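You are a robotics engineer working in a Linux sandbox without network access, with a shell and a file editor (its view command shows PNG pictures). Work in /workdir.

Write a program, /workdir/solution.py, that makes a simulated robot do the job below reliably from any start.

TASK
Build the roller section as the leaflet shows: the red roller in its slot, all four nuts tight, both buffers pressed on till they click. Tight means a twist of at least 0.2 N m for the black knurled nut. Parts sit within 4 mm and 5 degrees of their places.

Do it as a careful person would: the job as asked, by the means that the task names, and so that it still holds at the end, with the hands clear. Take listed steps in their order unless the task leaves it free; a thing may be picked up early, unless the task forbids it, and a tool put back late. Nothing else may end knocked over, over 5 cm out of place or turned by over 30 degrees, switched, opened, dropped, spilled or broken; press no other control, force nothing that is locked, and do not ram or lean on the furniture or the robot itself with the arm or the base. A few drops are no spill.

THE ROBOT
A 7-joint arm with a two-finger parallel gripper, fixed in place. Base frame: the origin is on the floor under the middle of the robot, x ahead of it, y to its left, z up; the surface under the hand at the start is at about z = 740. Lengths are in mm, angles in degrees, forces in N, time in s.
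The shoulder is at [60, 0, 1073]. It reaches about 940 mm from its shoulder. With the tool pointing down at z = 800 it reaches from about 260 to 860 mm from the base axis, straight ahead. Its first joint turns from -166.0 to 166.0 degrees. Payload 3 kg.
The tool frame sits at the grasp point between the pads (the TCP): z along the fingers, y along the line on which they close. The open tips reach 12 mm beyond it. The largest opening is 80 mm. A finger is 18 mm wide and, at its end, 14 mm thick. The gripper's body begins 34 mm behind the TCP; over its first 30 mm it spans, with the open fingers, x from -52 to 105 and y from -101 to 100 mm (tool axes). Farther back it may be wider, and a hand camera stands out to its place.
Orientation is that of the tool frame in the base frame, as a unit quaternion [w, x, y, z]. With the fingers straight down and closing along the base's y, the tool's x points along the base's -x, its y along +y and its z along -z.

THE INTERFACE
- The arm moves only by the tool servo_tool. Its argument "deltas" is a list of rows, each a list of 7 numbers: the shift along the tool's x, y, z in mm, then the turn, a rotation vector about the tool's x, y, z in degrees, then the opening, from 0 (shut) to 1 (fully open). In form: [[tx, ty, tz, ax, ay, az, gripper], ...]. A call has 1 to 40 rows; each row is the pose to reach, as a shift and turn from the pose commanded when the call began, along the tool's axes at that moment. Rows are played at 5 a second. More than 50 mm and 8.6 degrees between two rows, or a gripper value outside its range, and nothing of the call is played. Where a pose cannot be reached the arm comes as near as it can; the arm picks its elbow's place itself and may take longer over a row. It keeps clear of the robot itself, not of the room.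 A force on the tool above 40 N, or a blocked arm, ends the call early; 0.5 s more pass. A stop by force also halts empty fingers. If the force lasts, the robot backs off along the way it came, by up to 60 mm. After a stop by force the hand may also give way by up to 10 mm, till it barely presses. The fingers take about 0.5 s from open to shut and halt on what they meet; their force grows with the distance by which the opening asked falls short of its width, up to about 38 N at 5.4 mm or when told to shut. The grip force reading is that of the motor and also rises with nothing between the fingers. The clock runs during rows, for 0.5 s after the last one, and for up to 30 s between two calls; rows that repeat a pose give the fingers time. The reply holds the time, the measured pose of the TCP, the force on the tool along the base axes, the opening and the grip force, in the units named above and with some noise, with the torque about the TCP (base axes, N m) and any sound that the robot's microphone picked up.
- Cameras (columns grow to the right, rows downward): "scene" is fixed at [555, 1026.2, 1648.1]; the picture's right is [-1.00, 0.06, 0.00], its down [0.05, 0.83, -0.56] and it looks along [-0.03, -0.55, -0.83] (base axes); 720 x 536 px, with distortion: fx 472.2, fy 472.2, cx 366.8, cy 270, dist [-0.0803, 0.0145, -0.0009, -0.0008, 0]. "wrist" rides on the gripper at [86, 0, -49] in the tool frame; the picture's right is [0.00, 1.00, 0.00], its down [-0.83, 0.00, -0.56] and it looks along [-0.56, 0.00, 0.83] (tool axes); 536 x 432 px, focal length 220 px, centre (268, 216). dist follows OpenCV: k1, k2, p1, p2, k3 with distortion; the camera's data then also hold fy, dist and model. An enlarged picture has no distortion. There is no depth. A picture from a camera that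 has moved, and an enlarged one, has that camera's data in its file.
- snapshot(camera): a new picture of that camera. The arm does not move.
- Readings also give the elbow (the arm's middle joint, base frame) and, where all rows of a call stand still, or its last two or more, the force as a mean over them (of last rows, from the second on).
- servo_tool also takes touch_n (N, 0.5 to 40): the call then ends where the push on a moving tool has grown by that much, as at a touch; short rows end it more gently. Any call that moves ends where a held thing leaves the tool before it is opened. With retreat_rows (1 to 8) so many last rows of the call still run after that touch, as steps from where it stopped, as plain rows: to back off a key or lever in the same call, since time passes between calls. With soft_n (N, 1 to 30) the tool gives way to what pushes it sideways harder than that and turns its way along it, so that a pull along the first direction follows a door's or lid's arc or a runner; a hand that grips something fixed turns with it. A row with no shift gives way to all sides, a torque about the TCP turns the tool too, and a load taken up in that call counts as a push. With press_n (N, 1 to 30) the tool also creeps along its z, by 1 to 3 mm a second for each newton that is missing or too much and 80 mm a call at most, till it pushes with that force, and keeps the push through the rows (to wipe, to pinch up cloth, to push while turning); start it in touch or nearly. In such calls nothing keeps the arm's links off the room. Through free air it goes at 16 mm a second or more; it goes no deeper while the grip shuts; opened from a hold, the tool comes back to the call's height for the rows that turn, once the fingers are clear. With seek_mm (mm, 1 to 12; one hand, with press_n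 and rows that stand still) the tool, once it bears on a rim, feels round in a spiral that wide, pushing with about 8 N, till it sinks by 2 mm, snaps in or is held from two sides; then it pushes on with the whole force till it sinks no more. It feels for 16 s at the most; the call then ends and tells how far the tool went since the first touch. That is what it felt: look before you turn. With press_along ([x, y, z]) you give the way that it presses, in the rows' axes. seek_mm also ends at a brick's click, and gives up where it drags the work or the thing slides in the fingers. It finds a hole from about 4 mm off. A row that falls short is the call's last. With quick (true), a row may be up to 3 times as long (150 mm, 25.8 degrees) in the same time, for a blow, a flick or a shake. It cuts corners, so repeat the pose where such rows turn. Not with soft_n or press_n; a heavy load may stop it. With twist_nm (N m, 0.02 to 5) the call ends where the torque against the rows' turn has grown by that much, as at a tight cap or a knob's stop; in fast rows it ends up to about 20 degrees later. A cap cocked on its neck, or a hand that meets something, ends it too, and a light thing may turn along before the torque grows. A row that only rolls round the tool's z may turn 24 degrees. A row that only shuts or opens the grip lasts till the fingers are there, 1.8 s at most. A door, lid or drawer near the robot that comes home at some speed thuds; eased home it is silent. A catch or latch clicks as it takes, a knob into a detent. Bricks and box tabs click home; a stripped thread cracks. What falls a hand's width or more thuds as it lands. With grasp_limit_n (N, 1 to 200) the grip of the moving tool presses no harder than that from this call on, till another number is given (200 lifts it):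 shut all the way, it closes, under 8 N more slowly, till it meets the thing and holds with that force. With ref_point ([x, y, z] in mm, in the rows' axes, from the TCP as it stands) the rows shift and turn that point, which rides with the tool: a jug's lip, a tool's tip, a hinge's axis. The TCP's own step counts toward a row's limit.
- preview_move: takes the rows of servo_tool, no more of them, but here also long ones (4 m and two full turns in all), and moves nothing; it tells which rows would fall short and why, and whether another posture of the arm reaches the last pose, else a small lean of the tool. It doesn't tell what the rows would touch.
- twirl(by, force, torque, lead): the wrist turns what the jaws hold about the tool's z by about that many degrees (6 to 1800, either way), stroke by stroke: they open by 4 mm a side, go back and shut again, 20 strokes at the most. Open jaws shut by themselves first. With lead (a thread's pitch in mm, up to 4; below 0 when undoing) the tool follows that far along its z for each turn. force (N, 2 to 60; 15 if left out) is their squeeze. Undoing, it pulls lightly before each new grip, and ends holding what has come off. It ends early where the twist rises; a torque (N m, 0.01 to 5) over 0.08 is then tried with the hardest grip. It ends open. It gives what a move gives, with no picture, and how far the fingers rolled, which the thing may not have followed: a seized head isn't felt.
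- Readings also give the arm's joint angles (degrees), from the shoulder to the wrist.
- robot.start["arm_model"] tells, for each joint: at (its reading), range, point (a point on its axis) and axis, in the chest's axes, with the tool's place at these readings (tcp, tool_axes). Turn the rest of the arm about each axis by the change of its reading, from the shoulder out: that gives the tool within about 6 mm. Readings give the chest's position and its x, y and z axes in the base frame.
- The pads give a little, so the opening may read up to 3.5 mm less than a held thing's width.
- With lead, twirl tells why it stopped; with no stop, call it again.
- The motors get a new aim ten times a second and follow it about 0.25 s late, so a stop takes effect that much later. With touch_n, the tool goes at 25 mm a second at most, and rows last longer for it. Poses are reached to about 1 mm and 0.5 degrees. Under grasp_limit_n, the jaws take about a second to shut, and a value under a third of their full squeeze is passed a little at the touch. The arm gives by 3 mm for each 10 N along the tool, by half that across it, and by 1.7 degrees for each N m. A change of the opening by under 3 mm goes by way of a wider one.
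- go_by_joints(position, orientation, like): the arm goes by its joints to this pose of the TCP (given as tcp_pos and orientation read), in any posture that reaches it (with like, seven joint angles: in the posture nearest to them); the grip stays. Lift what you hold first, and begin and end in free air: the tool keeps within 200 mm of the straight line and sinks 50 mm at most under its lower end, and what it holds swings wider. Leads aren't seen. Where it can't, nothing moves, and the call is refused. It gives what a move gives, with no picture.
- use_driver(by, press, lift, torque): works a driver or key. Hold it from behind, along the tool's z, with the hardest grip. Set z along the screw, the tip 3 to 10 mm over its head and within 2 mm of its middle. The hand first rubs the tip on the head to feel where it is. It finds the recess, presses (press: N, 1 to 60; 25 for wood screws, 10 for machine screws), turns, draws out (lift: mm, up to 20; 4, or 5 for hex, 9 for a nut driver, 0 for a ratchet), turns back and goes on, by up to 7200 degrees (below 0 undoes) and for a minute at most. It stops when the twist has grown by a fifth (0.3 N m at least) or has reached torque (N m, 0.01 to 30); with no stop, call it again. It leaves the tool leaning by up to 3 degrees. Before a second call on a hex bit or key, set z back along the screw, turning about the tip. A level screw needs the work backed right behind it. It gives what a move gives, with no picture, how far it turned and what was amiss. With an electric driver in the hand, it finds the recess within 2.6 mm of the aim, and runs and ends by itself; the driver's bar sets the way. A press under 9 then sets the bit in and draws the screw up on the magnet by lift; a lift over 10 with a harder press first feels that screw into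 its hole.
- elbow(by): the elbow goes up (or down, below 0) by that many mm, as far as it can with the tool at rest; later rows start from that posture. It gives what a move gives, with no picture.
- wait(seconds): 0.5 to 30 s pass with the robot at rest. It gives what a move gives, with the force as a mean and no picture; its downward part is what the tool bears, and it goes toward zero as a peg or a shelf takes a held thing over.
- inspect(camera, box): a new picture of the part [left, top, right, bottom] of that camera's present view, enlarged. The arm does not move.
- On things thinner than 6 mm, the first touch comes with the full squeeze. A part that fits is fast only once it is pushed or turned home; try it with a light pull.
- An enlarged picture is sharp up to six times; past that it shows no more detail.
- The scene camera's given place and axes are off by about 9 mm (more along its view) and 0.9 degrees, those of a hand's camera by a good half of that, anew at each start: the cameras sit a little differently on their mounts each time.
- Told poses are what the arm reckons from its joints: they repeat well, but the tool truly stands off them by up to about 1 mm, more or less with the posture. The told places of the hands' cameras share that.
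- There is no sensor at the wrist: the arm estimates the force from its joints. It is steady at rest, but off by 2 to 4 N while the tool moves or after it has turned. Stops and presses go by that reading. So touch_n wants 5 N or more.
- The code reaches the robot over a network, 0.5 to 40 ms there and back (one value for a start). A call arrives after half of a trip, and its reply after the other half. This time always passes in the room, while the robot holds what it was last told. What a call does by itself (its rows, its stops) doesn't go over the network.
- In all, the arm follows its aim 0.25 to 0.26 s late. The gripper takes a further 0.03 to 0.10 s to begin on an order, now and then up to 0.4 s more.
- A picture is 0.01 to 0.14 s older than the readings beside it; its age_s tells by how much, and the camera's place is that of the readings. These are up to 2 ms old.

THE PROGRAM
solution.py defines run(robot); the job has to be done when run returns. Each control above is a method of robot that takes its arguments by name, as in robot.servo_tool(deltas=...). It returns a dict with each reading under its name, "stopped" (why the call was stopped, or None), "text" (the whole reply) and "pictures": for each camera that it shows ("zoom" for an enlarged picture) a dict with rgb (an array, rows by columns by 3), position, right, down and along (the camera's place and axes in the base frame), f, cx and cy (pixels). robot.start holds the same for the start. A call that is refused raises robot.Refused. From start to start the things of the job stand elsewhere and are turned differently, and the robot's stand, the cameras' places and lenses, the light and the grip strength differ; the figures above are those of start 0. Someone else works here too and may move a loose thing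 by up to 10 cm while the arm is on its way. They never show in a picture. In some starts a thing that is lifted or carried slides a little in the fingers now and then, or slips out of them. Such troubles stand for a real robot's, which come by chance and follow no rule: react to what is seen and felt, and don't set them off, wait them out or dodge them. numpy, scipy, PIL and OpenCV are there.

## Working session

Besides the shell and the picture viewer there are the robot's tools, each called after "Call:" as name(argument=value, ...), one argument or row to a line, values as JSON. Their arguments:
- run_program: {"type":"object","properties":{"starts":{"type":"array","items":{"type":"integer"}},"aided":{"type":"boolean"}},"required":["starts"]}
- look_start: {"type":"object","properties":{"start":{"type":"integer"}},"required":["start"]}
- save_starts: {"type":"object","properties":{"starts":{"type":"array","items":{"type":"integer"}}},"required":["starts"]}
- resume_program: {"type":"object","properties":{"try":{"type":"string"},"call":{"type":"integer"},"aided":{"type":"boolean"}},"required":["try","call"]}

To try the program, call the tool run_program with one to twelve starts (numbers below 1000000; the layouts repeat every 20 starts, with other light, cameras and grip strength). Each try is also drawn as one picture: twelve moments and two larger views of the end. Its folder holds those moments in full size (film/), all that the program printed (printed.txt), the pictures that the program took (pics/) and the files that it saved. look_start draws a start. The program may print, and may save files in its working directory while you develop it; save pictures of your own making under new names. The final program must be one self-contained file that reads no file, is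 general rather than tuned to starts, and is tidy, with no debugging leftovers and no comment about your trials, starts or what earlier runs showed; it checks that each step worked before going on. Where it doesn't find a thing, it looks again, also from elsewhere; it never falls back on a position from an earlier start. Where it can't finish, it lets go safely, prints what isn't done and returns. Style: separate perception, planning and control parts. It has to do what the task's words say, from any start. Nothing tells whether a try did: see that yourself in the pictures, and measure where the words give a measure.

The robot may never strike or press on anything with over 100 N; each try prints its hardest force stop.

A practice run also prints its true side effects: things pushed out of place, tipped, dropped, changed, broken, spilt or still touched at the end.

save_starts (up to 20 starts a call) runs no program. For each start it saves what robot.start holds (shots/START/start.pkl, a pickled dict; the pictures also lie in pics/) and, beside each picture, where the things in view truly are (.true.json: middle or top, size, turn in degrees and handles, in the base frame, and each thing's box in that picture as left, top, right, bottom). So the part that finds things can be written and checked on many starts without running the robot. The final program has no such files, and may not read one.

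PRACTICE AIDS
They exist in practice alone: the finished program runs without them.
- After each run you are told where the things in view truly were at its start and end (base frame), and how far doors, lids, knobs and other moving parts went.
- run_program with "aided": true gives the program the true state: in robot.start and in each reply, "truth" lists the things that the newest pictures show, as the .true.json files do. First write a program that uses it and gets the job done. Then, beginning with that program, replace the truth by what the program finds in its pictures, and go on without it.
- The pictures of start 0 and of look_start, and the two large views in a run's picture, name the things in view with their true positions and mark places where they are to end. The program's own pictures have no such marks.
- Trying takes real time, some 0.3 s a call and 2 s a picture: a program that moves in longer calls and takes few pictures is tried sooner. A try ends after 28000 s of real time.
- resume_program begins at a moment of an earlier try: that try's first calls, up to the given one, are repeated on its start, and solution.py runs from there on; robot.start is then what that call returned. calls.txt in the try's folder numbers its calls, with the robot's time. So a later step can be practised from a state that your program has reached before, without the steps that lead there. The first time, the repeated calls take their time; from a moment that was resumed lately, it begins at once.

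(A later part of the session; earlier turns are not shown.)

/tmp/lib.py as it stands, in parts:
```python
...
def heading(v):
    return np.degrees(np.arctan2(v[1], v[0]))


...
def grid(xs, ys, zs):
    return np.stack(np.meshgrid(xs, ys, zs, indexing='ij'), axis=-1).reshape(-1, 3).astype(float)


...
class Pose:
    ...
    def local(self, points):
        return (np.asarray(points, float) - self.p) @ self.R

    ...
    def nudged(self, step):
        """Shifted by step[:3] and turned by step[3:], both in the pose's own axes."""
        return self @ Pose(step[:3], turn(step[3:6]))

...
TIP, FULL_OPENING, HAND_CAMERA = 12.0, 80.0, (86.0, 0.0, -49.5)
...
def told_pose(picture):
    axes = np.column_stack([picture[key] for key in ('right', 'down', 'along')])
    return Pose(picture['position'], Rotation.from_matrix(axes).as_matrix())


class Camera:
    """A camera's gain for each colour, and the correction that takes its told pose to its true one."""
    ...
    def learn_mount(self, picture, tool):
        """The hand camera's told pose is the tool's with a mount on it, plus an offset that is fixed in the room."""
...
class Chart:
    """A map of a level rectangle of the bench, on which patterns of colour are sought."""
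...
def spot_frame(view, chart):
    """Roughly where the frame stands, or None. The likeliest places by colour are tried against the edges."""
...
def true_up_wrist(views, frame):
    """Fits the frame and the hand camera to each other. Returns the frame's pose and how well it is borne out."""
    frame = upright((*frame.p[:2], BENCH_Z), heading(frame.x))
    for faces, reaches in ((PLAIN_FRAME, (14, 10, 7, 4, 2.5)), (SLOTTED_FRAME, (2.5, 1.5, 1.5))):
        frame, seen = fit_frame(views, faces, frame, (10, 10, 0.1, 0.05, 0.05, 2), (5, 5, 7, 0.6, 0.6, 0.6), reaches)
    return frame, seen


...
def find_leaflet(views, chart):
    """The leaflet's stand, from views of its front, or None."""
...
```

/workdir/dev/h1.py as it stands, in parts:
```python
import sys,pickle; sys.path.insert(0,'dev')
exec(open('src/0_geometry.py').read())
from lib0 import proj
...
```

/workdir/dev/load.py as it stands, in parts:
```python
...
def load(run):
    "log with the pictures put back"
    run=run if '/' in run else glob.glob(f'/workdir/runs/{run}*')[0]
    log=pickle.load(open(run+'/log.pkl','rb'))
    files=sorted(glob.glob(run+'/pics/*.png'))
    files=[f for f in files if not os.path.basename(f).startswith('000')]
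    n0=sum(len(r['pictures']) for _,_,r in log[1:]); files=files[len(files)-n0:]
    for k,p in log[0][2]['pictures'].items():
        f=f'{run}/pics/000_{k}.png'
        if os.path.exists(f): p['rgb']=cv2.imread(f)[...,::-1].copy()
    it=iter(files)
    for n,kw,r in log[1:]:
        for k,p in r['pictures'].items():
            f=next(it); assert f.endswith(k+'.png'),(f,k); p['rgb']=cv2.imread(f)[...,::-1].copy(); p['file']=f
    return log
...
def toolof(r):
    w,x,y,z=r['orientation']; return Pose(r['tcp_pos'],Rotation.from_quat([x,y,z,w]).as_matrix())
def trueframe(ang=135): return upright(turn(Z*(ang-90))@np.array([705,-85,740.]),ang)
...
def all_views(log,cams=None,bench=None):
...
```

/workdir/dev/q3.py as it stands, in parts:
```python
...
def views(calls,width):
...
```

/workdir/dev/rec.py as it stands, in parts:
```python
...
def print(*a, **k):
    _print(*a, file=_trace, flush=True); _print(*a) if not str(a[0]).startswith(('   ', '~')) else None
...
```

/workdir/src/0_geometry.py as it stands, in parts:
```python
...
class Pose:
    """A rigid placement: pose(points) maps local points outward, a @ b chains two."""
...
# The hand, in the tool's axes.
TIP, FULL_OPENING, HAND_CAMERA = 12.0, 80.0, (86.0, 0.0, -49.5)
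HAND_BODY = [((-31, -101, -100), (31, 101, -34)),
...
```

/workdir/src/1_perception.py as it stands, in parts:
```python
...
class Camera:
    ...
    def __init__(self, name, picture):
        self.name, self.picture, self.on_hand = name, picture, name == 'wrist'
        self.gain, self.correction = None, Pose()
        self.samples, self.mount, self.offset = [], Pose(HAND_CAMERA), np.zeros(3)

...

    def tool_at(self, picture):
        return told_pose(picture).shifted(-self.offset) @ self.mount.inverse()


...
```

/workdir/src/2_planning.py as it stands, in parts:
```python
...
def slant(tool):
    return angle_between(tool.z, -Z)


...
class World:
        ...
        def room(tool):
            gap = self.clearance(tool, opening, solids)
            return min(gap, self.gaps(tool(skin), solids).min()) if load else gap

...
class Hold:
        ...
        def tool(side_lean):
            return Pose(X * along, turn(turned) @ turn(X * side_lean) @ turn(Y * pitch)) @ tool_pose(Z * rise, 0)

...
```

```bash
cd /workdir; grep -v "^   #" runs/066_start205/trace.txt | cut -c1-220 | head -150
```

```text
~ fit_frame (array([557.38, 442.02, 740.  ]), np.float64(135.22532851927366), np.float64(0.9609984399375975), array([ -1.48,  -1.05, -17.12]), array([-0.54,  0.23, -0.33])) (0.1s)
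~ fit_frame (array([557.45, 441.91, 740.  ]), np.float64(135.2052761079195), np.float64(0.9648318042813455), array([ -1.37,  -1.6 , -17.5 ]), array([-0.63,  0.23, -0.31])) (0.0s)
~ find_leaflet (array([407.27, 290.76, 740.98]), np.float64(135.18451336483884)) (1.2s)
~ fit_frame (array([558.73, 438.78, 740.  ]), np.float64(134.9652585666814), np.float64(0.9243197278911565), array([  1.58,  -2.96, -17.29]), array([-0.8 ,  0.21, -0.04])) (0.2s)
~ fit_frame (array([558.73, 438.71, 740.  ]), np.float64(134.9660812648898), np.float64(0.9465329991645781), array([  1.72,  -3.11, -17.24]), array([-0.82,  0.19, -0.04])) (0.1s)
~ fit_frame (array([558.73, 438.71, 740.  ]), np.float64(134.9660812648898), np.float64(0.9930313588850174), array([  5.01,  13.23, -20.44]), array([ 0.11, -0.64,  0.17])) (0.1s)
~ fit_frame (array([558.73, 438.71, 740.  ]), np.float64(134.9660812648898), np.float64(0.9151670951156813), array([  4.65,   2.31, -23.51]), array([-0.32, -0.64, -0.06])) (0.1s)
~ fit_frame (array([558.73, 438.71, 740.  ]), np.float64(134.9660812648898), np.float64(0.981404958677686), array([  2.82,  11.17, -17.56]), array([ 0.03, -0.57,  0.1 ])) (0.2s)
~ find_parts 
~     grey roller [826.15 170.1  768.95] x[-0.71  0.71  0.  ] z[-0.01 -0.01  1.  ] seen 0.85
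~     grey roller [778.47 218.64 770.12] x[-0.71  0.71  0.  ] z[-0.01 -0.01  1.  ] seen 0.81
~     grey roller [694.11  89.04 769.06] x[-0.71  0.71  0.  ] z[-0.02 -0.02  1.  ] seen 0.75
~     grey roller [599.3  186.79 771.32] x[-0.71  0.71  0.  ] z[ 0. -0.  1.] seen 0.69 (1.1s)
~ find_parts 
~     red roller [647.11 137.61 769.88] x[-0.7   0.71  0.  ] z[-0.01 -0.01  1.  ] seen 0.89 (0.7s)
~ find_parts 
~     keeper bar [435.39 416.86 760.69] x[-0.74  0.67  0.  ] z[-0.25 -0.28  0.93] seen 0.98
~     keeper bar [393.01 373.01 757.55] x[-0.71  0.71 -0.  ] z[-0.03 -0.02  1.  ] seen 0.85 (1.8s)
~ find_parts 
~     nut [301.24 668.72 754.74] x[-0.7   0.7  -0.11] z[-0.1   0.05  0.99] seen 1.00
~     nut [340.71 629.08 754.29] x[-0.7   0.71 -0.1 ] z[-0.11  0.03  0.99] seen 1.00
~     nut [383.2  671.47 754.8 ] x[-0.7   0.7  -0.15] z[-0.14  0.07  0.99] seen 1.00
~     nut [337.5  727.36 754.81] x[-0.7   0.7  -0.12] z[-0.11  0.05  0.99] seen 0.97 (1.0s)
~ find_parts 
~     buffer [289.19 743.7  769.25] x[-0.71  0.71  0.03] z[ 0.03 -0.01  1.  ] seen 0.97
~     buffer [274.75 700.98 768.58] x[-0.71  0.71  0.05] z[ 0.04 -0.02  1.  ] seen 0.96 (1.1s)
~ state 29
~ == find_part roller 1 real 43
~ measure grey roller [778.68 218.59 771.46] x[-0.71  0.71  0.  ] z[0. 0. 1.] seen 0.93 (0.0s)
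~ holds roller 1 seen 0.93 off 439.33 [-439.15   -0.09  -10.28] [0.04 0.05 0.12]
~ plan_pick tool [778.68 218.59 789.96] yaw/lean (np.float64(315.08524092525033), array([-0.,  0.,  0.])) open 80.0 w 74 (0.0s)
~ last look [-0.02  0.1  -0.31]
~ == place roller 1 real 55
~ == measure_grip  real 66
~ measure_grip (array([ 0.31, -0.18, 18.48]), array([ 0.21, -0.03,  0.18]), 'part', array([468.35, 529.45, 818.03]))
~ locate grey roller (array([-0.5 , -0.19,  0.62]), array([ 0.03,  0.  , -0.01]), np.float64(0.95))
~ holds roller 1 seen 0.95 off 0.83 [-0.5  -0.19  0.62] [ 0.03  0.   -0.01]
~ holds roller 1 seen 0.95 off 0.83 [-0.5  -0.19  0.62] [ 0.03  0.   -0.01]
~ state 49
~ == find_part roller 2 real 73
~ measure red roller [647.27 138.2  771.18] x[-0.71  0.71  0.  ] z[0. 0. 1.] seen 0.96 (0.1s)
~ holds roller 2 seen 0.96 off 370.89 [-339.16  149.7   -10.48] [0.04 0.05 0.05]
~ plan_pick tool [647.27 138.2  789.68] yaw/lean (np.float64(315.0150133969628), array([-0.,  0.,  0.])) open 80.0 w 74 (0.1s)
~ last look [-0.17  0.04 -0.36]
~ == place roller 2 real 83
~ == measure_grip  real 94
~ measure_grip (array([ 0.55, -0.19, 18.54]), array([ 0.05, -0.01,  0.01]), 'part', array([514.53, 483.79, 818.34]))
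~ locate red roller (array([-0.37, -0.44,  0.6 ]), array([ 0.11, -0.  ,  0.02]), np.float64(0.96))
~ holds roller 2 seen 0.96 off 0.91 [-0.37 -0.44  0.6 ] [ 0.11 -0.    0.02]
~ holds roller 2 seen 0.96 off 0.91 [-0.37 -0.44  0.6 ] [ 0.11 -0.    0.02]
~ state 70
~ == find_part roller 3 real 102
~ measure grey roller [826.82 170.75 770.76] x[-0.71  0.71  0.  ] z[-0. -0.  1.] seen 0.96 (0.0s)
~ holds roller 3 seen 0.96 off 379.24 [-379.02   -0.33  -10.93] [ 0.04  0.05 -0.11]
~ plan_pick tool [826.82 170.75 789.26] yaw/lean (np.float64(314.8543849229306), array([ 0., -0.,  0.])) open 80.0 w 74 (0.0s)
~ last look [-0.04  0.04 -0.26]
~ == place roller 3 real 111
~ == measure_grip  real 122
~ measure_grip (array([-0.01, -0.21, 18.24]), array([ 0.12, -0.03,  0.1 ]), 'part', array([559.34, 439.39, 818.33]))
~ locate grey roller (array([-0.05, -0.64,  0.94]), array([0.04, 0.  , 0.02]), np.float64(0.98))
~ holds roller 3 seen 0.98 off 1.16 [-0.05 -0.64  0.94] [0.04 0.   0.02]
~ holds roller 3 seen 0.98 off 1.16 [-0.05 -0.64  0.94] [0.04 0.   0.02]
~ state 91
~ == find_part roller 4 real 131
~ measure grey roller [599.41 186.08 770.9 ] x[-0.7   0.71  0.  ] z[-0. -0.  1.] seen 0.70 (0.0s)
~ holds roller 4 seen 0.70 off 207.60 [-143.47  149.72  -10.81] [ 0.04  0.05 -0.36]
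~ plan_pick tool [599.41 186.08 789.4 ] yaw/lean (np.float64(314.6061615992244), array([ 0., -0.,  0.])) open 80.0 w 74 (0.0s)
~ last look [-0.06  0.01 -0.12]
~ == place roller 4 real 140
~ == measure_grip  real 151
~ measure_grip (array([ 0.1 , -0.17, 18.7 ]), array([-0.08,  0.02,  0.29]), 'part', array([604.38, 393.29, 817.42]))
~ locate grey roller (array([-0.36, -0.11,  0.76]), array([ 0.03, -0.  ,  0.07]), np.float64(0.96))
~ holds roller 4 seen 0.96 off 0.89 [-0.36 -0.11  0.76] [ 0.03 -0.    0.07]
~ holds roller 4 seen 0.96 off 0.89 [-0.36 -0.11  0.76] [ 0.03 -0.    0.07]
~ state 111
~ == find_part roller 5 real 159
~ measure grey roller [695.23  90.07 770.61] x[-0.71  0.71  0.  ] z[-0. -0.  1.] seen 0.83 (0.0s)
~ holds roller 5 seen 0.83 off 262.32 [-215.11  149.78  -11.  ] [ 0.04  0.05 -0.13]
~ plan_pick tool [695.23  90.07 789.11] yaw/lean (np.float64(314.84103253801027), array([ 0., -0.,  0.])) open 80.0 w 74 (0.0s)
~ last look [-0.   -0.03 -0.04]
~ == place roller 5 real 171
~ == measure_grip  real 181
~ measure_grip (array([-0.08, -0.12, 18.53]), array([-0.46,  0.03,  0.39]), 'part', array([648.81, 348.67, 817.94]))
~ locate grey roller (array([-0.47, -0.1 , -0.03]), array([-0.1 ,  0.  , -0.09]), np.float64(0.96))
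~ holds roller 5 seen 0.96 off 0.54 [-0.47 -0.1  -0.03] [-0.1   0.   -0.09]
~ holds roller 5 seen 0.96 off 0.54 [-0.47 -0.1  -0.03] [-0.1   0.   -0.09]
~ == make_way bar 1 real 188
~ state 147
~ == find_part bar 1 real 207
~ measure keeper bar [435.95 417.44 758.25] x[-0.74  0.67  0.  ] z[ 0. -0.  1.] seen 0.94 (1.0s)
~ holds bar 1 seen 0.94 off 174.55 [ 71.74 146.89 -32.73] [ 0.05 -0.07  2.62]
~ plan_pick tool [411.63 438.24 768.26] yaw/lean (np.float64(317.5824239332033), array([ 4.51, -3.96,  0.  ])) open 32.0 w 16 (0.1s)
~ last look [-0.04 -0.26 -3.3 ]
~ == place bar 1 real 221
~ == measure_grip  real 226
~ measure_grip (array([32.06, -0.32, 13.78]), array([-0.18,  0.18, -0.02]), 'part', array([591.19, 470.49, 813.55]))
~ == measure_grip  real 230
~ measure_grip (array([32.07, -0.37, 14.88]), array([-0.23,  0.38,  0.  ]), 'part', array([590.24, 470.72, 815.97]))
~ == measure_grip  real 236
~ measure_grip (array([32.09, -0.36, 15.03]), array([-0.18,  0.41,  0.01]), 'part', array([590.64, 470.68, 800.78]))
~ locate keeper bar (array([-1.64, -0.31, -2.71]), array([ 0.31,  0.95, -0.04]), np.float64(0.73))
~ holds bar 1 seen 0.73 off 6.34 [-1.64 -0.31 -2.71] [ 0.31  0.95 -0.04]
~ measure keeper bar [590.39 470.8  785.54] x[-0.71  0.71  0.  ] z[ 0. -0.  1.] seen 0.96 (0.8s)
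~ holds bar 1 seen 0.96 off 5.85 [ 0.37 -0.11 -5.49] [ 0.04 -0.1  -0.01]
bar 1: bar 1 is not in its place
~ == recover bar 1 real 252
~ state 197
~ == find_part bar 1 real 253
~ measure keeper bar [590.48 470.99 786.98] x[-0.71  0.71  0.  ] z[ 0. -0.  1.] seen 0.96 (0.9s)
~ holds bar 1 seen 0.96 off 4.36 [ 0.44 -0.31 -4.05] [ 0.04 -0.08  0.01]
~ plan_pick None (0.3s)
~ plan_pull None (7.7s)
bar 1: the hand has no room to take the keeper bar
~ == recover bar 1 real 267
~ state 206
~ == find_part bar 1 real 272
~ == survey  real 272
~ find_leaflet (array([408.77, 289.64, 735.92]), np.float64(135.00806464600106)) (1.0s)
~ find_parts  (0.0s)
~ find_parts  (0.0s)
~ find_parts 
~     keeper bar [589.01 472.39 787.46] x[-0.71  0.71  0.02] z[-0.01 -0.04  1.  ] seen 0.88
~     keeper bar [392.57 372.95 752.97] x[-0.7   0.71 -0.  ] z[-0.33 -0.33  0.88] seen 0.83 (1.7s)
~ find_parts 
~     nut [340.95 629.27 750.29] x[-0.7   0.71  0.07] z[0.12 0.02 0.99] seen 0.89
~     nut [337.51 727.14 747.1 ] x[-0.7   0.7  -0.14] z[-0.12  0.08  0.99] seen 0.86
~     nut [301.87 668.69 750.38] x[-0.7   0.71  0.09] z[0.14 0.01 0.99] seen 0.84
~     nut [382.91 671.33 747.02] x[-0.7   0.7  -0.14] z[-0.13  0.08  0.99] seen 0.83 (10.5s)
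~ find_parts 
~     buffer [289.31 743.64 761.65] x[-0.71  0.71  0.03] z[ 0.02 -0.02  1.  ] seen 0.90
~     buffer [275.56 700.57 761.85] x[-0.71  0.71  0.06] z[ 0.06 -0.02  1.  ] seen 0.89 (9.1s)
~ measure keeper bar [590.4  470.89 786.32] x[-0.71  0.71  0.  ] z[ 0. -0.  1.] seen 0.96 (1.0s)
~ holds bar 1 seen 0.96 off 5.15 [ 0.42 -0.18 -4.71] [ 0.04 -0.12 -0.01]
~ plan_pick None (0.3s)
~ plan_pull None (6.4s)
bar 1: the hand has no room to take the keeper bar
~ == recover bar 1 real 325
~ state 222
~ == find_part bar 1 real 328
~ == survey  real 328
~ find_leaflet (array([409.01, 290.63, 738.6 ]), np.float64(135.05114626116153)) (1.1s)
~ find_parts  (0.0s)
~ find_parts  (0.0s)
~ find_parts 
~     keeper bar [393.53 373.04 757.77] x[-0.71  0.71 -0.  ] z[-0.01 -0.01  1.  ] seen 0.97 (11.8s)
~ find_parts 
~     nut [339.92 628.24 749.76] x[-0.7   0.71  0.03] z[0.17 0.13 0.98] seen 0.97
~     nut [381.57 670.07 750.28] x[ 0.57 -0.82 -0.01] z[-0.82 -0.57  0.11] seen 0.91
~     nut [337.23 727.01 748.93] x[-0.71  0.7  -0.11] z[0.01 0.15 0.99] seen 0.86
~     nut [300.26 667.79 749.48] x[ 0.61 -0.79 -0.01] z[-0.77 -0.6   0.2 ] seen 0.85 (6.9s)
```

```bash
cd /workdir/dev; cat > q4.py <<'E'
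from load import *
def evolve(run,verbose=False):
    L=pickle.load(open(run+'/log.pkl','rb'))
    cam=Camera('wrist',L[0][2]['pictures']['wrist']); cam.learn_mount(cam.picture,toolof(L[0][2])); last=L[0][2]; out=[]
    for i,(n,kw,r) in enumerate(L):
        if 'tcp_pos' in r and n not in('snapshot','inspect'): last=r
        if n in('snapshot','inspect') and kw['camera']=='wrist':
            pic=list(r['pictures'].values())[0]; t=toolof(last); cam.learn_mount(pic,t)
            out.append((i,*cam.offset,*(cam.mount.p-HAND_CAMERA)))
            if verbose and (n=='snapshot' or i<30): print(i,'slant %.0f yaw %.0f'%(slant(t),heading(t.x)),'misfit',told_pose(pic).p-t(HAND_CAMERA),'offset',cam.offset,'shift',cam.mount.p-HAND_CAMERA)
    return np.array(out)
if __name__=='__main__':
    evolve('/workdir/runs/066_start205',True)
    for run in sorted(glob.glob('/workdir/runs/052*')+glob.glob('/workdir/runs/046*')+glob.glob('/workdir/runs/042*')):
        o=evolve(run); k=np.searchsorted(o[:,0],24); print(run[-12:],'at calib',o[k,1:],'drift z',(o[k:,3]-o[k,3]).min().round(2),(o[k:,3]-o[k,3]).max().round(2))
E
python3 q4.py
```

```text
5 slant 0 yaw 18 misfit [ -5.85  -2.87 -11.1 ] offset [  1.57  -0.33 -11.15] shift [-7.8   0.12  0.01]
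7 slant 0 yaw -2 misfit [ -6.14  -0.11 -11.  ] offset [  1.59  -0.32 -11.08] shift [-7.78  0.1   0.02]
9 slant 0 yaw 44 misfit [ -3.96  -5.57 -10.72] offset [  1.58  -0.28 -10.93] shift [-7.75  0.08  0.08]
11 slant 0 yaw 38 misfit [ -4.64  -5.4  -11.3 ] offset [  1.56  -0.32 -10.98] shift [-7.79  0.09  0.08]
13 slant 0 yaw -45 misfit [ -4.2    4.86 -10.77] offset [  1.51  -0.34 -10.9 ] shift [-7.75  0.13  0.11]
14 slant 0 yaw -45 misfit [ -4.2    4.86 -10.77] offset [  1.48  -0.35 -10.85] shift [-7.73  0.16  0.12]
17 slant 0 yaw -135 misfit [  6.7    4.82 -11.3 ] offset [  1.44  -0.43 -10.91] shift [-7.67  0.09  0.1 ]
18 slant 0 yaw -135 misfit [  6.7    4.82 -11.3 ] offset [  1.42  -0.46 -10.95] shift [-7.64  0.07  0.1 ]
20 slant 0 yaw -135 misfit [  6.91   5.24 -10.94] offset [  1.45  -0.44 -10.9 ] shift [-7.67  0.08  0.14]
21 slant 0 yaw -135 misfit [  6.91   5.24 -10.94] offset [  1.46  -0.43 -10.86] shift [-7.69  0.09  0.17]
23 slant 0 yaw -45 misfit [ -4.13   4.84 -11.27] offset [  1.46  -0.43 -10.86] shift [-7.69  0.1   0.19]
24 slant 0 yaw -45 misfit [ -4.13   4.84 -11.27] offset [  1.45  -0.44 -10.86] shift [-7.69  0.1   0.21]
36 slant 0 yaw -45 misfit [ -4.18   5.04 -11.1 ] offset [  1.44  -0.44 -10.87] shift [-7.7   0.11  0.2 ]
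56 slant 0 yaw -45 misfit [ -4.12   4.55 -10.87] offset [  1.43  -0.45 -10.8 ] shift [-7.71  0.12  0.25]
77 slant 0 yaw -45 misfit [ -3.91   4.79 -11.03] offset [  1.43  -0.44 -10.66] shift [-7.71  0.11  0.38]
98 slant 0 yaw -46 misfit [ -4.     5.17 -11.03] offset [  1.44  -0.43 -10.61] shift [-7.71  0.1   0.44]
118 slant 0 yaw -45 misfit [ -4.11   5.11 -11.1 ] offset [  1.44  -0.43 -10.62] shift [-7.71  0.1   0.44]
149 slant 0 yaw -42 misfit [ -4.27   4.92 -11.06] offset [  1.45  -0.41 -10.  ] shift [-7.71  0.08  1.06]
153 slant 0 yaw -42 misfit [ -4.37   4.62 -11.06] offset [  1.44  -0.41 -10.08] shift [-7.71  0.08  0.98]
158 slant 6 yaw -42 misfit [ -3.21   5.77 -10.81] offset [ 1.45 -0.4  -3.2 ] shift [-7.7   0.07  7.85]
166 slant 0 yaw -45 misfit [ -4.04   5.02 -11.42] offset [ 1.45 -0.4  -3.22] shift [-7.7   0.07  7.85]
171 slant 0 yaw -45 misfit [ -3.94   5.02 -11.52] offset [ 1.45 -0.4  -3.23] shift [-7.7   0.07  7.85]
177 slant 1 yaw -45 misfit [ -3.85   5.   -11.12] offset [ 1.45 -0.4  -3.19] shift [-7.7   0.07  7.9 ]
185 slant 0 yaw -45 misfit [ -3.76   5.06 -11.15] offset [ 1.45 -0.4  -3.12] shift [-7.7   0.07  7.97]
190 slant 0 yaw -45 misfit [ -3.92   5.25 -10.87] offset [ 1.45 -0.4  -3.15] shift [-7.7   0.06  7.93]
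194 slant 0 yaw -45 misfit [ -3.96   5.05 -11.14] offset [ 1.45 -0.39 -3.24] shift [-7.7   0.06  7.83]
199 slant 0 yaw -45 misfit [ -4.26   5.02 -10.98] offset [ 1.45 -0.39 -3.2 ] shift [-7.7   0.06  7.88]
203 slant 0 yaw -45 misfit [ -3.93   5.31 -11.02] offset [ 1.45 -0.39 -3.1 ] shift [-7.71  0.06  7.98]
208 slant 0 yaw 17 misfit [ -5.73  -2.67 -11.32] offset [ 1.46 -0.38 -3.07] shift [-7.71  0.06  8.01]
210 slant 0 yaw -4 misfit [ -6.22   0.2  -11.3 ] offset [ 1.45 -0.37 -3.08] shift [-7.7   0.06  8.  ]
212 slant 0 yaw 42 misfit [ -4.16  -5.5  -11.18] offset [ 1.45 -0.37 -3.07] shift [-7.7   0.06  8.01]
215 slant 0 yaw -45 misfit [ -3.99   4.9  -11.01] offset [ 1.45 -0.37 -3.08] shift [-7.7   0.06  8.  ]
219 slant 0 yaw -45 misfit [ -4.05   4.75 -11.21] offset [ 1.45 -0.37 -3.08] shift [-7.7   0.06  8.01]
224 slant 0 yaw -157 misfit [  8.75   2.79 -11.06] offset [ 1.47 -0.37 -3.04] shift [-7.7   0.08  8.05]
226 slant 0 yaw -111 misfit [  4.21   6.96 -10.5 ] offset [ 1.48 -0.37 -3.05] shift [-7.71  0.08  8.03]
228 slant 0 yaw -134 misfit [  6.97   5.44 -10.97] offset [ 1.49 -0.37 -3.05] shift [-7.72  0.09  8.03]
231 slant 0 yaw -45 misfit [ -3.99   5.26 -10.97] offset [ 1.49 -0.37 -3.1 ] shift [-7.72  0.09  7.98]
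235 slant 0 yaw -45 misfit [ -4.38   5.09 -11.13] offset [ 1.49 -0.36 -3.18] shift [-7.73  0.09  7.9 ]
240 slant 0 yaw -45 misfit [ -4.08   4.79 -10.83] offset [ 1.49 -0.37 -3.18] shift [-7.73  0.09  7.9 ]
248 slant 0 yaw 16 misfit [ -5.63  -2.7  -10.96] offset [ 1.5  -0.36 -3.23] shift [-7.73  0.1   7.84]
250 slant 0 yaw -4 misfit [ -6.41   0.19 -11.18] offset [ 1.49 -0.36 -3.2 ] shift [-7.73  0.1   7.88]
252 slant 0 yaw 42 misfit [ -3.9   -5.52 -10.98] offset [ 1.5  -0.35 -3.25] shift [-7.72  0.11  7.82]
256 slant 0 yaw -45 misfit [ -4.14   5.27 -11.23] offset [ 1.5  -0.34 -3.31] shift [-7.72  0.11  7.76]
260 slant 0 yaw -45 misfit [ -4.1    4.76 -11.21] offset [ 1.5  -0.34 -3.44] shift [-7.72  0.11  7.65]
265 slant 0 yaw -158 misfit [  8.74   2.73 -10.73] offset [ 1.5  -0.35 -3.52] shift [-7.73  0.11  7.57]
267 slant 0 yaw -110 misfit [  4.18   6.86 -10.91] offset [ 1.5  -0.35 -3.5 ] shift [-7.73  0.11  7.58]
269 slant 1 yaw -134 misfit [  6.8    5.27 -11.15] offset [ 1.5  -0.35 -3.51] shift [-7.73  0.11  7.57]
273 slant 0 yaw -45 misfit [ -4.06   5.14 -11.38] offset [ 1.5  -0.35 -3.54] shift [-7.73  0.11  7.55]
277 slant 0 yaw -45 misfit [ -3.9    5.09 -10.85] offset [ 1.5  -0.35 -3.56] shift [-7.73  0.11  7.53]
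282 slant 0 yaw 16 misfit [ -6.1   -2.55 -11.05] offset [ 1.5  -0.36 -3.55] shift [-7.73  0.1   7.54]
284 slant 0 yaw -4 misfit [ -6.43   0.03 -11.25] offset [ 1.49 -0.36 -3.52] shift [-7.73  0.1   7.57]
286 slant 0 yaw 42 misfit [ -4.32  -5.92 -10.85] offset [ 1.5  -0.37 -3.45] shift [-7.74  0.1   7.64]
289 slant 0 yaw -45 misfit [ -3.83   5.07 -10.98] offset [ 1.5  -0.37 -3.46] shift [-7.74  0.1   7.63]
293 slant 0 yaw -45 misfit [ -4.13   5.27 -10.98] offset [ 1.5  -0.37 -3.47] shift [-7.74  0.09  7.62]
298 slant 0 yaw -157 misfit [  8.79   2.8  -10.59] offset [ 1.51 -0.37 -3.4 ] shift [-7.75  0.1   7.69]
300 slant 0 yaw -110 misfit [  4.3    6.6  -10.97] offset [ 1.5  -0.37 -3.38] shift [-7.75  0.09  7.7 ]
302 slant 0 yaw -134 misfit [  6.57   5.28 -11.14] offset [ 1.5  -0.37 -3.38] shift [-7.74  0.09  7.71]
305 slant 0 yaw -45 misfit [ -3.83   4.99 -11.07] offset [ 1.5  -0.37 -3.38] shift [-7.74  0.09  7.7 ]
309 slant 0 yaw -45 misfit [ -4.13   5.19 -11.17] offset [ 1.5  -0.37 -3.39] shift [-7.74  0.09  7.7 ]
314 slant 3 yaw -45 misfit [ -3.27   4.62 -11.57] offset [ 1.5  -0.37 -2.52] shift [-7.73  0.09  8.57]
322 slant 0 yaw -45 misfit [ -3.74   5.13 -11.03] offset [ 1.5  -0.37 -2.52] shift [-7.73  0.09  8.57]
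328 slant 0 yaw -45 misfit [ -3.94   5.23 -11.03] offset [ 1.5  -0.37 -2.51] shift [-7.73  0.09  8.58]
336 slant 0 yaw -45 misfit [ -4.12   5.2  -11.1 ] offset [ 1.5  -0.36 -2.51] shift [-7.73  0.08  8.57]
042_start112 at calib [-1.12  1.31  0.2   0.02 -0.03  0.15] drift z -0.33 0.73
042_start113 at calib [-0.41 -1.22 -0.03 -0.06 -0.   -0.02] drift z -0.25 0.83
042_start114 at calib [-1.04 -1.13  0.23  0.01  0.03  0.26] drift z -0.42 0.98
042_start115 at calib [ 1.46 -0.63  0.12 -0.01  0.09  0.02] drift z -0.09 1.92
042_start116 at calib [-1.33 -0.63  0.08 -0.06 -0.02  0.2 ] drift z 0.0 1.53
042_start117 at calib [-0.61 -1.48  0.18 -0.13 -0.01  0.22] drift z -0.91 0.1
042_start118 at calib [-1.69 -0.25  0.08  0.08 -0.08  0.04] drift z -0.23 1.0
042_start119 at calib [-0.73 -1.56  0.21 -0.02  0.07  0.14] drift z -0.13 1.55
042_start120 at calib [ 0.89  1.02 -0.07 -0.02  0.03 -0.06] drift z -0.09 3.35
042_start121 at calib [ 0.44  1.79  0.24 -0.01 -0.06  0.2 ] drift z -0.4 0.27
042_start122 at calib [-0.29 -1.92 -0.17  0.08 -0.09 -0.19] drift z 0.0 1.62
042_start123 at calib [ 1.22  0.27  0.01  0.02 -0.08  0.18] drift z -0.34 1.12
046_start124 at calib [-0.33 -1.45 -0.02 -0.04  0.05  0.08] drift z -0.29 0.43
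046_start125 at calib [-1.66 -0.65 -0.1  -0.   -0.06 -0.03] drift z -0.47 0.33
046_start126 at calib [-0.12  1.88  0.25 -0.12 -0.05  0.09] drift z -0.41 1.47
046_start127 at calib [-1.45 -0.49  0.67 -0.02  0.01  0.65] drift z -0.45 0.05
046_start128 at calib [ 1.12  0.48 -0.01  0.    0.03  0.1 ] drift z -0.11 1.77
046_start130 at calib [-0.77 -1.51  0.1  -0.03 -0.02  0.07] drift z -0.78 0.15
046_start131 at calib [-1.7   0.36  0.22 -0.12  0.09  0.19] drift z 0.0 0.74
046_start132 at calib [-1.45  0.35  0.31  0.01  0.05  0.31] drift z -1.53 0.48
046_start133 at calib [-1.25  0.51  0.36 -0.   -0.02  0.48] drift z -0.77 0.6
046_start135 at calib [-1.58 -0.52  0.22 -0.02  0.12  0.16] drift z -0.5 0.71
046_start136 at calib [ 1.64  0.42  0.19 -0.02 -0.12  0.15] drift z -0.57 1.0
046_start138 at calib [ 0.99 -0.79  0.41 -0.07  0.06  0.53] drift z -0.51 0.59
052_start139 at calib [-1.71  0.94  0.09 -0.12 -0.06  0.03] drift z 0.0 0.85
052_start140 at calib [-0.48  1.5   0.26 -0.02 -0.01  0.24] drift z -0.93 0.07
052_start141 at calib [-1.77 -0.39 -0.13 -0.05 -0.09 -0.3 ] drift z -0.2 0.8
052_start142 at calib [ 1.28  1.28  0.26 -0.01  0.08  0.14] drift z -1.15 0.36
052_start143 at calib [ 0.5   1.48 -0.15  0.   -0.02 -0.13] drift z -0.19 1.89
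052_start147 at calib [-0.46  1.03 -0.   -0.08  0.09  0.09] drift z -1.4 0.7
052_start153 at calib [ 0.53  1.42  0.35 -0.03 -0.    0.34] drift z -0.15 0.56
052_start154 at calib [-0.05 -1.66  0.05 -0.08  0.01 -0.02] drift z -0.62 1.2
052_start155 at calib [-0.45  1.36 -0.04 -0.03  0.01 -0.08] drift z -0.03 1.44
052_start156 at calib [-1.17 -0.19 -0.36  0.56  0.04  0.23] drift z -0.62 2.27
052_start158 at calib [ 1.63  0.5   0.12 -0.06  0.02 -0.05] drift z -1.02 0.99
052_start159 at calib [-0.22 -1.71 -0.25 -0.03 -0.03 -0.17] drift z -0.28 0.99
```

```bash
cd /workdir/dev; cat > q5.py <<'E'
from load import *
import json
rows={}
for f in sorted(glob.glob('/workdir/shots/*/start.pkl')):
    s=pickle.load(open(f,'rb')); t=toolof(s); p=s['pictures']['wrist']; q=told_pose(p)
    rows[int(f.split('/')[-2])]=(p['f'],p['rgb'].shape[:2],t.local(q.p),t.R.T@q.z,p.get('dist'))
for f in sorted(glob.glob('/workdir/runs/*/log.pkl')):
    s=pickle.load(open(f,'rb'))[0][2]
    if 'wrist' not in s['pictures'] or s['clock']>0: continue
    t=toolof(s); p=s['pictures']['wrist']; q=told_pose(p)
    rows[int(f.split('/')[-2].split('start')[1])]=(p['f'],None,t.local(q.p),t.R.T@q.z,p.get('dist'))
print(len(rows))
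for k,v in sorted(rows.items(),key=lambda kv:kv[1][0]): 
    if np.linalg.norm(v[2]-HAND_CAMERA)>2.6 or k in(0,205,156): print(k,*v)
fs=np.array([v[0] for v in rows.values()]); print(np.percentile(fs,[0,5,25,50,75,95,100]))
print(sorted((round(v[0]),k) for k,v in rows.items())[:12])
for f in sorted(glob.glob('/workdir/runs/064*/pics/000_wrist.json')): print(f[-35:-20],open(f).read())
E
python3 q5.py
```

```text
Traceback (most recent call last):
  File "/workdir/dev/q5.py", line 9, in <module>
    if 'wrist' not in s['pictures'] or s['clock']>0: continue
                      ~^^^^^^^^^^^^
IndexError: only integers, slices (`:`), ellipsis (`...`), numpy.newaxis (`None`) and integer or boolean arrays are valid indices
```

```bash
cd /workdir/dev; sed -i "s/    if 'wrist' not in s\['pictures'\] or/    if not isinstance(s,dict) or 'wrist' not in s.get('pictures',{}) or/" q5.py; sed -i "s/    s=pickle.load(open(f,'rb'))\[0\]\[2\]/    try: s=pickle.load(open(f,'rb'))[0][2]\n    except Exception: continue/" q5.py; python3 q5.py
```

```text
157
0 219.9 None [ 87.6  -1.2 -49.3] [-0.56 -0.    0.83] None
1030 219.9 (432, 536) [ 85.1   1.4 -46.8] [-0.56  0.    0.83] None
16 219.9 (432, 536) [ 81.91   0.5  -45.76] [-0.56  0.    0.83] None
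205 219.9 None [ 76.6  -0.2 -38.3] [-0.56  0.    0.83] None
27 219.9 None [ 88.6  -1.2 -48. ] [-0.56 -0.    0.83] None
156 219.9 None [ 87.5   0.2 -49. ] [-0.56 -0.    0.83] None
[219.9 219.9 219.9 219.9 219.9 219.9 219.9]
[(220, 0), (220, 1), (220, 2), (220, 3), (220, 4), (220, 5), (220, 6), (220, 7), (220, 8), (220, 9), (220, 10), (220, 11)]
ns/064_start200 {"position": [118.6, 467.9, 1063.6], "right": [-0.0005, 1.0, 0.0002], "down": [0.8273, 0.0003, 0.5619], "along": [0.5619, 0.0004, -0.8273], "f": 219.9, "cx": 268.0, "cy": 216.0, "age_s": 0.022}
ns/064_start201 {"position": [376.3, -9.7, 1073.8], "right": [-0.0001, 1.0, 0.0007], "down": [0.8272, -0.0003, 0.5619], "along": [0.5619, 0.0006, -0.8273], "f": 219.9, "cx": 268.0, "cy": 216.0, "age_s": 0.049}
ns/064_start202 {"position": [140.1, 326.7, 1063.4], "right": [-0.0006, 1.0, 0.0025], "down": [0.827, -0.0009, 0.5623], "along": [0.5623, 0.0024, -0.827], "f": 219.9, "cx": 268.0, "cy": 216.0, "age_s": 0.091}
ns/064_start203 {"position": [-7.0, 397.3, 1141.6], "right": [0.0011, 1.0, -0.0024], "down": [0.8268, 0.0004, 0.5626], "along": [0.5626, -0.0025, -0.8268], "f": 219.9, "cx": 268.0, "cy": 216.0, "age_s": 0.037}
ns/064_start204 {"position": [238.7, 377.6, 1124.9], "right": [0.0004, 1.0, -0.0005], "down": [0.828, -0.0, 0.5608], "along": [0.5608, -0.0007, -0.828], "f": 219.9, "cx": 268.0, "cy": 216.0, "age_s": 0.027}
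ns/064_start205 {"position": [98.2, 476.3, 1111.9], "right": [-0.0006, 1.0, 0.0018], "down": [0.8269, -0.0005, 0.5624], "along": [0.5624, 0.0018, -0.8269], "f": 219.9, "cx": 268.0, "cy": 216.0, "age_s": 0.043}
ns/064_start206 {"position": [261.2, 439.6, 1115.8], "right": [-0.0002, 1.0, -0.0003], "down": [0.8271, 0.0003, 0.562], "along": [0.562, -0.0002, -0.8271], "f": 219.9, "cx": 268.0, "cy": 216.0, "age_s": 0.032}
ns/064_start207 {"position": [380.5, -194.9, 1145.1], "right": [-0.0005, 1.0, 0.0006], "down": [0.8266, 0.0, 0.5629], "along": [0.5629, 0.0007, -0.8266], "f": 219.9, "cx": 268.0, "cy": 216.0, "age_s": 0.048}
ns/064_start208 {"position": [416.2, 28.6, 1148.3], "right": [0.0001, 1.0, 0.0006], "down": [0.8266, -0.0004, 0.5629], "along": [0.5629, 0.0004, -0.8266], "f": 219.9, "cx": 268.0, "cy": 216.0, "age_s": 0.023}
ns/064_start209 {"position": [112.4, 468.8, 1078.1], "right": [0.0011, 1.0, -0.0026], "down": [0.8278, 0.0004, 0.561], "along": [0.561, -0.0027, -0.8278], "f": 219.9, "cx": 268.0, "cy": 216.0, "age_s": 0.081}
ns/064_start210 {"position": [323.9, 261.1, 1109.5], "right": [0.0004, 1.0, -0.0001], "down": [0.8273, -0.0003, 0.5618], "along": [0.5618, -0.0003, -0.8273], "f": 219.9, "cx": 268.0, "cy": 216.0, "age_s": 0.022}
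ns/064_start214 {"position": [300.5, -23.9, 1148.8], "right": [0.0016, 1.0, 0.0011], "down": [0.827, -0.002, 0.5623], "along": [0.5623, -0.0, -0.827], "f": 219.9, "cx": 268.0, "cy": 216.0, "age_s": 0.102}
```

```bash
cd /workdir; python3 - <<'E'
p='src/1_perception.py'; s=open(p).read()
old=s[s.index("        self.samples, self.mount, self.offset = [], Pose(HAND_CAMERA)"):s.index("    def tool_at(self, picture):")]
new='''        self.samples, self.mount, self.offset = [], Pose(), np.zeros(3)

    def learn_mount(self, picture, tool):
        """The hand camera's told pose is the tool's with a mount on it, plus a small level offset that is fixed in
        the room."""
        self.samples.append((tool, told_pose(picture)))
        rows = [np.hstack([tool.R, np.eye(3, 2)]) for tool, _ in self.samples] + [0.1 * np.eye(2, 5, 3)]
        places = [told.p - tool.p for tool, told in self.samples] + [np.zeros(2)]
        solution = np.linalg.lstsq(np.vstack(rows), np.concatenate(places))[0]
        axes = Rotation.from_matrix([tool.R.T @ told.R for tool, told in self.samples]).mean().as_matrix()
        self.mount, self.offset = Pose(solution[:3], axes), np.append(solution[3:], 0)

'''
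s=s.replace(old,new); open(p,'w').write(s)
p='src/0_geometry.py'; s=open(p).read()
s=s.replace("TIP, FULL_OPENING, HAND_CAMERA = 12.0, 80.0, (86.0, 0.0, -49.5)","TIP, FULL_OPENING = 12.0, 80.0"); open(p,'w').write(s)
E
grep -n HAND_CAMERA src/*; cd dev; sed -i 's/^from load import \*/from load import *\nHAND_CAMERA=np.array((86,0,-49.5))/' q4.py; sed -i "s/evolve('\/workdir\/runs\/066_start205',True)/pass/; s/glob.glob('\/workdir\/runs\/042\*'))/glob.glob('\/workdir\/runs\/042*')+glob.glob('\/workdir\/runs\/066*'))/; s/'drift z'.*/'drift',abs(o[k:,1:]-o[k,1:]).max(axis=0))/" q4.py; python3 q4.py; echo; for f in /workdir/runs/0{35,36,37,38,39,40,41,42,46,52,66}*/trace.txt; do grep "fit_frame" $f | sed -n 4p | sed -E 's/.*np.float64\(([0-9.]+)\), array\((\[[^]]*\])\), array\((\[[^]]*\]).*/\1 \2 \3/'; done 2>/dev/null | tr -d '[],' | awk '{print $4}' | sort -n | tr '\n' ' '
```

```text
042_start112 at calib [-1.12  1.3   0.    0.02 -0.03 -0.05] drift [0.03 0.05 0.   0.02 0.03 0.06]
042_start113 at calib [-0.41 -1.22  0.   -0.06 -0.    0.01] drift [0.03 0.03 0.   0.07 0.04 0.11]
042_start114 at calib [-1.04 -1.13  0.    0.01  0.03  0.03] drift [0.05 0.03 0.   0.07 0.06 0.06]
042_start115 at calib [ 1.46 -0.63  0.   -0.01  0.09 -0.1 ] drift [0.07 0.03 0.   0.08 0.03 0.08]
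042_start116 at calib [-1.33 -0.63  0.   -0.06 -0.02  0.12] drift [0.04 0.13 0.   0.07 0.06 0.08]
042_start117 at calib [-0.61 -1.48  0.   -0.13 -0.01  0.04] drift [0.04 0.06 0.   0.07 0.04 0.04]
042_start118 at calib [-1.69 -0.25  0.    0.08 -0.08 -0.04] drift [0.08 0.06 0.   0.03 0.07 0.05]
042_start119 at calib [-0.73 -1.56  0.   -0.02  0.07 -0.07] drift [0.03 0.03 0.   0.02 0.05 0.03]
042_start120 at calib [ 0.89  1.02  0.   -0.02  0.03  0.02] drift [0.06 0.04 0.   0.03 0.04 0.1 ]
042_start121 at calib [ 0.44  1.79  0.   -0.01 -0.06 -0.04] drift [0.04 0.04 0.   0.03 0.08 0.07]
042_start122 at calib [-0.29 -1.92  0.    0.08 -0.09 -0.02] drift [0.06 0.03 0.   0.1  0.03 0.09]
042_start123 at calib [ 1.22  0.27  0.    0.02 -0.08  0.17] drift [0.02 0.07 0.   0.04 0.05 0.1 ]
046_start124 at calib [-0.33 -1.45  0.   -0.04  0.05  0.1 ] drift [0.04 0.05 0.   0.07 0.06 0.06]
046_start125 at calib [-1.66 -0.65  0.   -0.   -0.06  0.06] drift [0.03 0.05 0.   0.04 0.05 0.06]
046_start126 at calib [-0.12  1.88  0.   -0.12 -0.05 -0.16] drift [0.05 0.09 0.   0.07 0.07 0.04]
046_start127 at calib [-1.45 -0.49  0.   -0.02  0.01 -0.02] drift [0.06 0.1  0.   0.04 0.03 0.04]
046_start128 at calib [1.12 0.48 0.   0.   0.03 0.12] drift [0.04 0.04 0.   0.04 0.06 0.03]
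046_start130 at calib [-0.77 -1.51  0.   -0.03 -0.02 -0.03] drift [0.07 0.03 0.   0.04 0.02 0.05]
046_start131 at calib [-1.7   0.36  0.   -0.12  0.09 -0.03] drift [0.07 0.05 0.   0.13 0.04 0.04]
046_start132 at calib [-1.45  0.35  0.    0.01  0.05 -0.  ] drift [0.12 0.05 0.   0.05 0.09 0.13]
046_start133 at calib [-1.25  0.51  0.   -0.   -0.02  0.12] drift [0.04 0.12 0.   0.04 0.06 0.04]
046_start135 at calib [-1.58 -0.52  0.   -0.02  0.12 -0.07] drift [0.1  0.06 0.   0.03 0.05 0.02]
046_start136 at calib [ 1.64  0.42  0.   -0.01 -0.12 -0.04] drift [0.15 0.03 0.   0.08 0.04 0.05]
046_start138 at calib [ 0.99 -0.78  0.   -0.07  0.06  0.12] drift [0.02 0.12 0.   0.04 0.06 0.06]
052_start139 at calib [-1.71  0.94  0.   -0.12 -0.06 -0.07] drift [0.04 0.04 0.   0.05 0.05 0.1 ]
052_start140 at calib [-0.48  1.5   0.   -0.02 -0.01 -0.03] drift [0.03 0.04 0.   0.02 0.03 0.05]
052_start141 at calib [-1.77 -0.39  0.   -0.04 -0.09 -0.16] drift [0.06 0.04 0.   0.05 0.06 0.09]
052_start142 at calib [ 1.28  1.27  0.   -0.01  0.08 -0.13] drift [0.08 0.05 0.   0.03 0.1  0.05]
052_start143 at calib [ 0.5   1.48  0.    0.   -0.02  0.02] drift [0.07 0.05 0.   0.05 0.04 0.07]
052_start147 at calib [-0.46  1.03  0.   -0.08  0.1   0.09] drift [0.04 0.04 0.   0.03 0.05 0.03]
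052_start153 at calib [ 0.53  1.41  0.   -0.03 -0.   -0.02] drift [0.03 0.02 0.   0.04 0.03 0.05]
052_start154 at calib [-0.05 -1.66  0.   -0.08  0.01 -0.07] drift [0.02 0.02 0.   0.02 0.03 0.06]
052_start155 at calib [-0.45  1.36  0.   -0.03  0.01 -0.04] drift [0.02 0.02 0.   0.05 0.06 0.12]
052_start156 at calib [-1.17 -0.19  0.    0.56  0.04  0.6 ] drift [0.09 0.04 0.   0.08 0.03 0.07]
052_start158 at calib [ 1.63  0.5   0.   -0.06  0.02 -0.17] drift [0.02 0.05 0.   0.04 0.03 0.14]
052_start159 at calib [-0.22 -1.71  0.   -0.03 -0.03  0.09] drift [0.09 0.05 0.   0.03 0.04 0.09]
066_start205 at calib [ 1.45 -0.44  0.   -7.69  0.1  11.07] drift [0.05 0.09 0.   0.05 0.04 0.03]

-17.24 -14.65 -13.48 -10.96 -9.61 -8.55 -7.25 -7. -6.7 -6.68 -6.67 -4.31 -4.14 -4.02 -4.01 -3.99 -3.75 -3.72 -3.48 -2.99 -2.89 -2.72 -1.95 -1.71 -1.42 -1.23 -0.71 -0.63 -0.45 -0.31 -0.31 -0.22 0.08 0.51 0.57 0.57 0.73 0.82 0.82 1.38 1.41 1.43 1.57 1.87 2.72 2.88 2.93 3.04 3.06 3.44 3.69 4.72 4.75 4.76 4.81 5.66 5.75 8.34 8.88 9.29 10.37 10.51 10.82 
```

```bash
cd /workdir/dev; cat > q6.py <<'E'
from load import *
import copy
def go(run):
    L=load(run); out=[]
    n=next(i for i,(a,kw,r) in enumerate(L) if i>20 and a=='snapshot' and kw['camera']=='scene')
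    L=L[:n]; ang=90 if int(run.split('start')[1])%20 in(1,7,14) else 135; T=trueframe(ang)
    def calib(d):
        M=[]
        for a,kw,r in L:
            r=dict(r); r['pictures']={k:dict(p,position=np.array(p['position'])+(d*np.array(p['along']) if p['position'][2]<1500 else 0)) for k,p in r['pictures'].items()}; M.append((a,kw,r))
        cams,D=all_views(M,None,T(grid(np.arange(-450, 450, 20), np.arange(-140, 200, 20), (0,))))
        W=[v for v in D.values() if v.camera.on_hand]; views,close=W[:3],W[-8:]
        frame=T.nudged(np.array([8,-8,0,0,0,1.]))
        frame = spot_frame(views[-3], Chart(frame, (300, 300), 4)) or frame
        frame, s1 = true_up_wrist(views, frame)
        leaf=find_leaflet(views, Chart(frame, (500, 500), 6))
        frame, s2 = true_up_wrist(views+close, frame)
        return frame,s1,s2,cams['wrist'].correction,leaf
    f0,_,_,c0,l0=calib(0); line=f'{run[-12:]} c0 {c0.p} err {T.local(f0.p)[:2]} |'
    for true_err in (-35,-26,-18,18,26,35):
        d=c0.p[2]-true_err
        f,s1,s2,c,l=calib(d); e=np.linalg.norm(c.p+Z*d-c0.p)
        line+=f' {s1:.2f}/{s2:.2f} {e:.1f} {np.linalg.norm(f.p-f0.p):.1f} {np.linalg.norm(l.p-l0.p) if l else -1:.0f}|'
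    return line
if __name__=='__main__':
    from multiprocessing import Pool
    runs=sorted(glob.glob('/workdir/runs/052*')+glob.glob('/workdir/runs/066*'))
    with Pool(2) as p:
        for o in p.imap(go,runs): print(o,flush=True)
E
time OMP_NUM_THREADS=1 python3 q6.py
```

```text
052_start139 c0 [7.14 3.09 3.08] err [0.4  0.54] | 0.95/0.93 0.0 0.0 2| 0.96/0.93 0.0 0.0 2| 0.96/0.93 0.0 0.0 1| 0.96/0.93 0.0 0.0 1| 0.96/0.93 0.0 0.0 1| 0.96/0.93 0.0 0.0 2|
052_start140 c0 [ 1.94  1.23 -3.77] err [ 0.28 -1.18] | 0.96/0.95 0.0 0.0 2| 0.96/0.95 0.0 0.0 1| 0.96/0.95 0.0 0.0 1| 0.96/0.95 0.0 0.0 1| 0.96/0.95 0.0 0.0 2| 0.96/0.94 0.0 0.0 2|
052_start141 c0 [-8.65  5.11 -4.44] err [-0.89  0.19] | 0.93/0.94 0.0 0.0 2| 0.93/0.94 0.0 0.0 1| 0.93/0.94 0.0 0.0 1| 0.92/0.94 0.0 0.0 2| 0.92/0.94 0.0 0.0 2| 0.91/0.94 0.0 0.0 3|
052_start142 c0 [-0.26 -4.58  4.94] err [-0.51 -0.2 ] | 0.93/0.93 0.0 0.0 2| 0.93/0.93 0.0 0.0 2| 0.93/0.93 0.0 0.0 1| 0.93/0.93 0.0 0.0 1| 0.93/0.93 0.0 0.0 1| 0.93/0.93 0.0 0.0 1|multiprocessing.pool.RemoteTraceback: 
"""
Traceback (most recent call last):
  File "/workdir/dev/q6.py", line 4, in go
    L=load(run); out=[]
  File "/workdir/dev/load.py", line 21, in load
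    f=next(it); assert f.endswith(k+'.png'),(f,k); p['rgb']=cv2.imread(f)[...,::-1].copy(); p['file']=f
                       ~~~~~~~~~~^^^^^^^^^^
AssertionError: ('/workdir/runs/052_start143/pics/112_zoom.png', 'wrist')
"""

The above exception was the direct cause of the following exception:

Traceback (most recent call last):
  File "/workdir/dev/q6.py", line 29, in <module>
    for o in p.imap(go,runs): print(o,flush=True)
             ~~~~~~^^^^^^^^^
AssertionError: ('/workdir/runs/052_start143/pics/112_zoom.png', 'wrist')

real	0m53.463s
user	1m35.630s
sys	0m1.097s
```

```bash
cd /workdir/dev; sed -i "s|files=sorted(glob.glob(run+'/pics/\*.png'))|files=sorted(glob.glob(run+'/pics/*.png'),key=lambda f:int(os.path.basename(f).split('_')[0]))|" load.py; sed -i "s|runs=sorted(\(.*\))$|runs=sorted(\1)[4:]|; s/(-35,-26,-18,18,26,35)/(-35,-20,20,35)/" q6.py; time OMP_NUM_THREADS=1 python3 q6.py 2>&1 | tail -12
```

```text
052_start143 c0 [-5.05 -0.82 -3.83] err [-0.28 -0.54] | 0.93/0.92 0.0 0.0 2| 0.93/0.92 0.0 0.0 1| 0.92/0.92 0.0 0.0 1| 0.92/0.92 0.0 0.0 2|
052_start147 c0 [ 3.82 -0.67 10.44] err [-0.02  0.17] | 0.96/0.93 0.0 0.0 3| 0.96/0.93 0.0 0.0 2| 0.96/0.93 0.0 0.0 1| 0.96/0.93 0.0 0.0 1|
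052_start153 c0 [-2.39  1.18  1.03] err [ 0.18 -0.16] | 0.93/0.93 0.0 0.0 2| 0.93/0.93 0.0 0.0 1| 0.93/0.93 0.0 0.0 1| 0.93/0.93 0.0 0.0 2|
052_start154 c0 [-2.09 -0.09 -9.6 ] err [ 0.25 -0.41] | 0.97/0.95 0.0 0.0 1| 0.97/0.95 0.0 0.0 0| 0.97/0.95 0.0 0.1 1| 0.96/0.95 0.0 0.1 2|
052_start155 c0 [-0.61  1.71 -2.95] err [ 0.44 -0.46] | 0.92/0.91 0.0 0.0 2| 0.92/0.91 0.0 0.0 1| 0.92/0.91 0.0 0.0 2| 0.92/0.91 0.0 0.0 2|
052_start156 c0 [-2.9   7.17 -0.6 ] err [-0.39  0.04] | 0.97/0.93 0.0 0.1 2| 0.97/0.93 0.0 0.0 1| 0.96/0.92 0.0 0.0 1| 0.96/0.92 0.0 0.1 3|
052_start158 c0 [ 3.98 -4.68 -3.89] err [-0.68  0.84] | 0.95/0.89 0.0 0.0 2| 0.95/0.89 0.0 0.0 1| 0.95/0.88 0.0 0.0 1| 0.81/0.75 1.2 3.4 6|
052_start159 c0 [ 2.73 -0.28 -2.16] err [0.42 0.16] | 0.97/0.93 0.0 0.0 2| 0.97/0.93 0.0 0.0 1| 0.97/0.93 0.0 0.0 1| 0.87/0.72 0.6 6.2 5|
066_start205 c0 [  1.75   3.02 -26.22] err [ 0.13 -0.28] | 0.96/0.95 0.0 0.0 1| 0.97/0.95 0.0 0.0 0| 0.96/0.95 0.0 0.1 3| 0.96/0.94 0.0 0.1 4|
real	1m32.970s
user	2m37.009s
sys	0m1.540s
```

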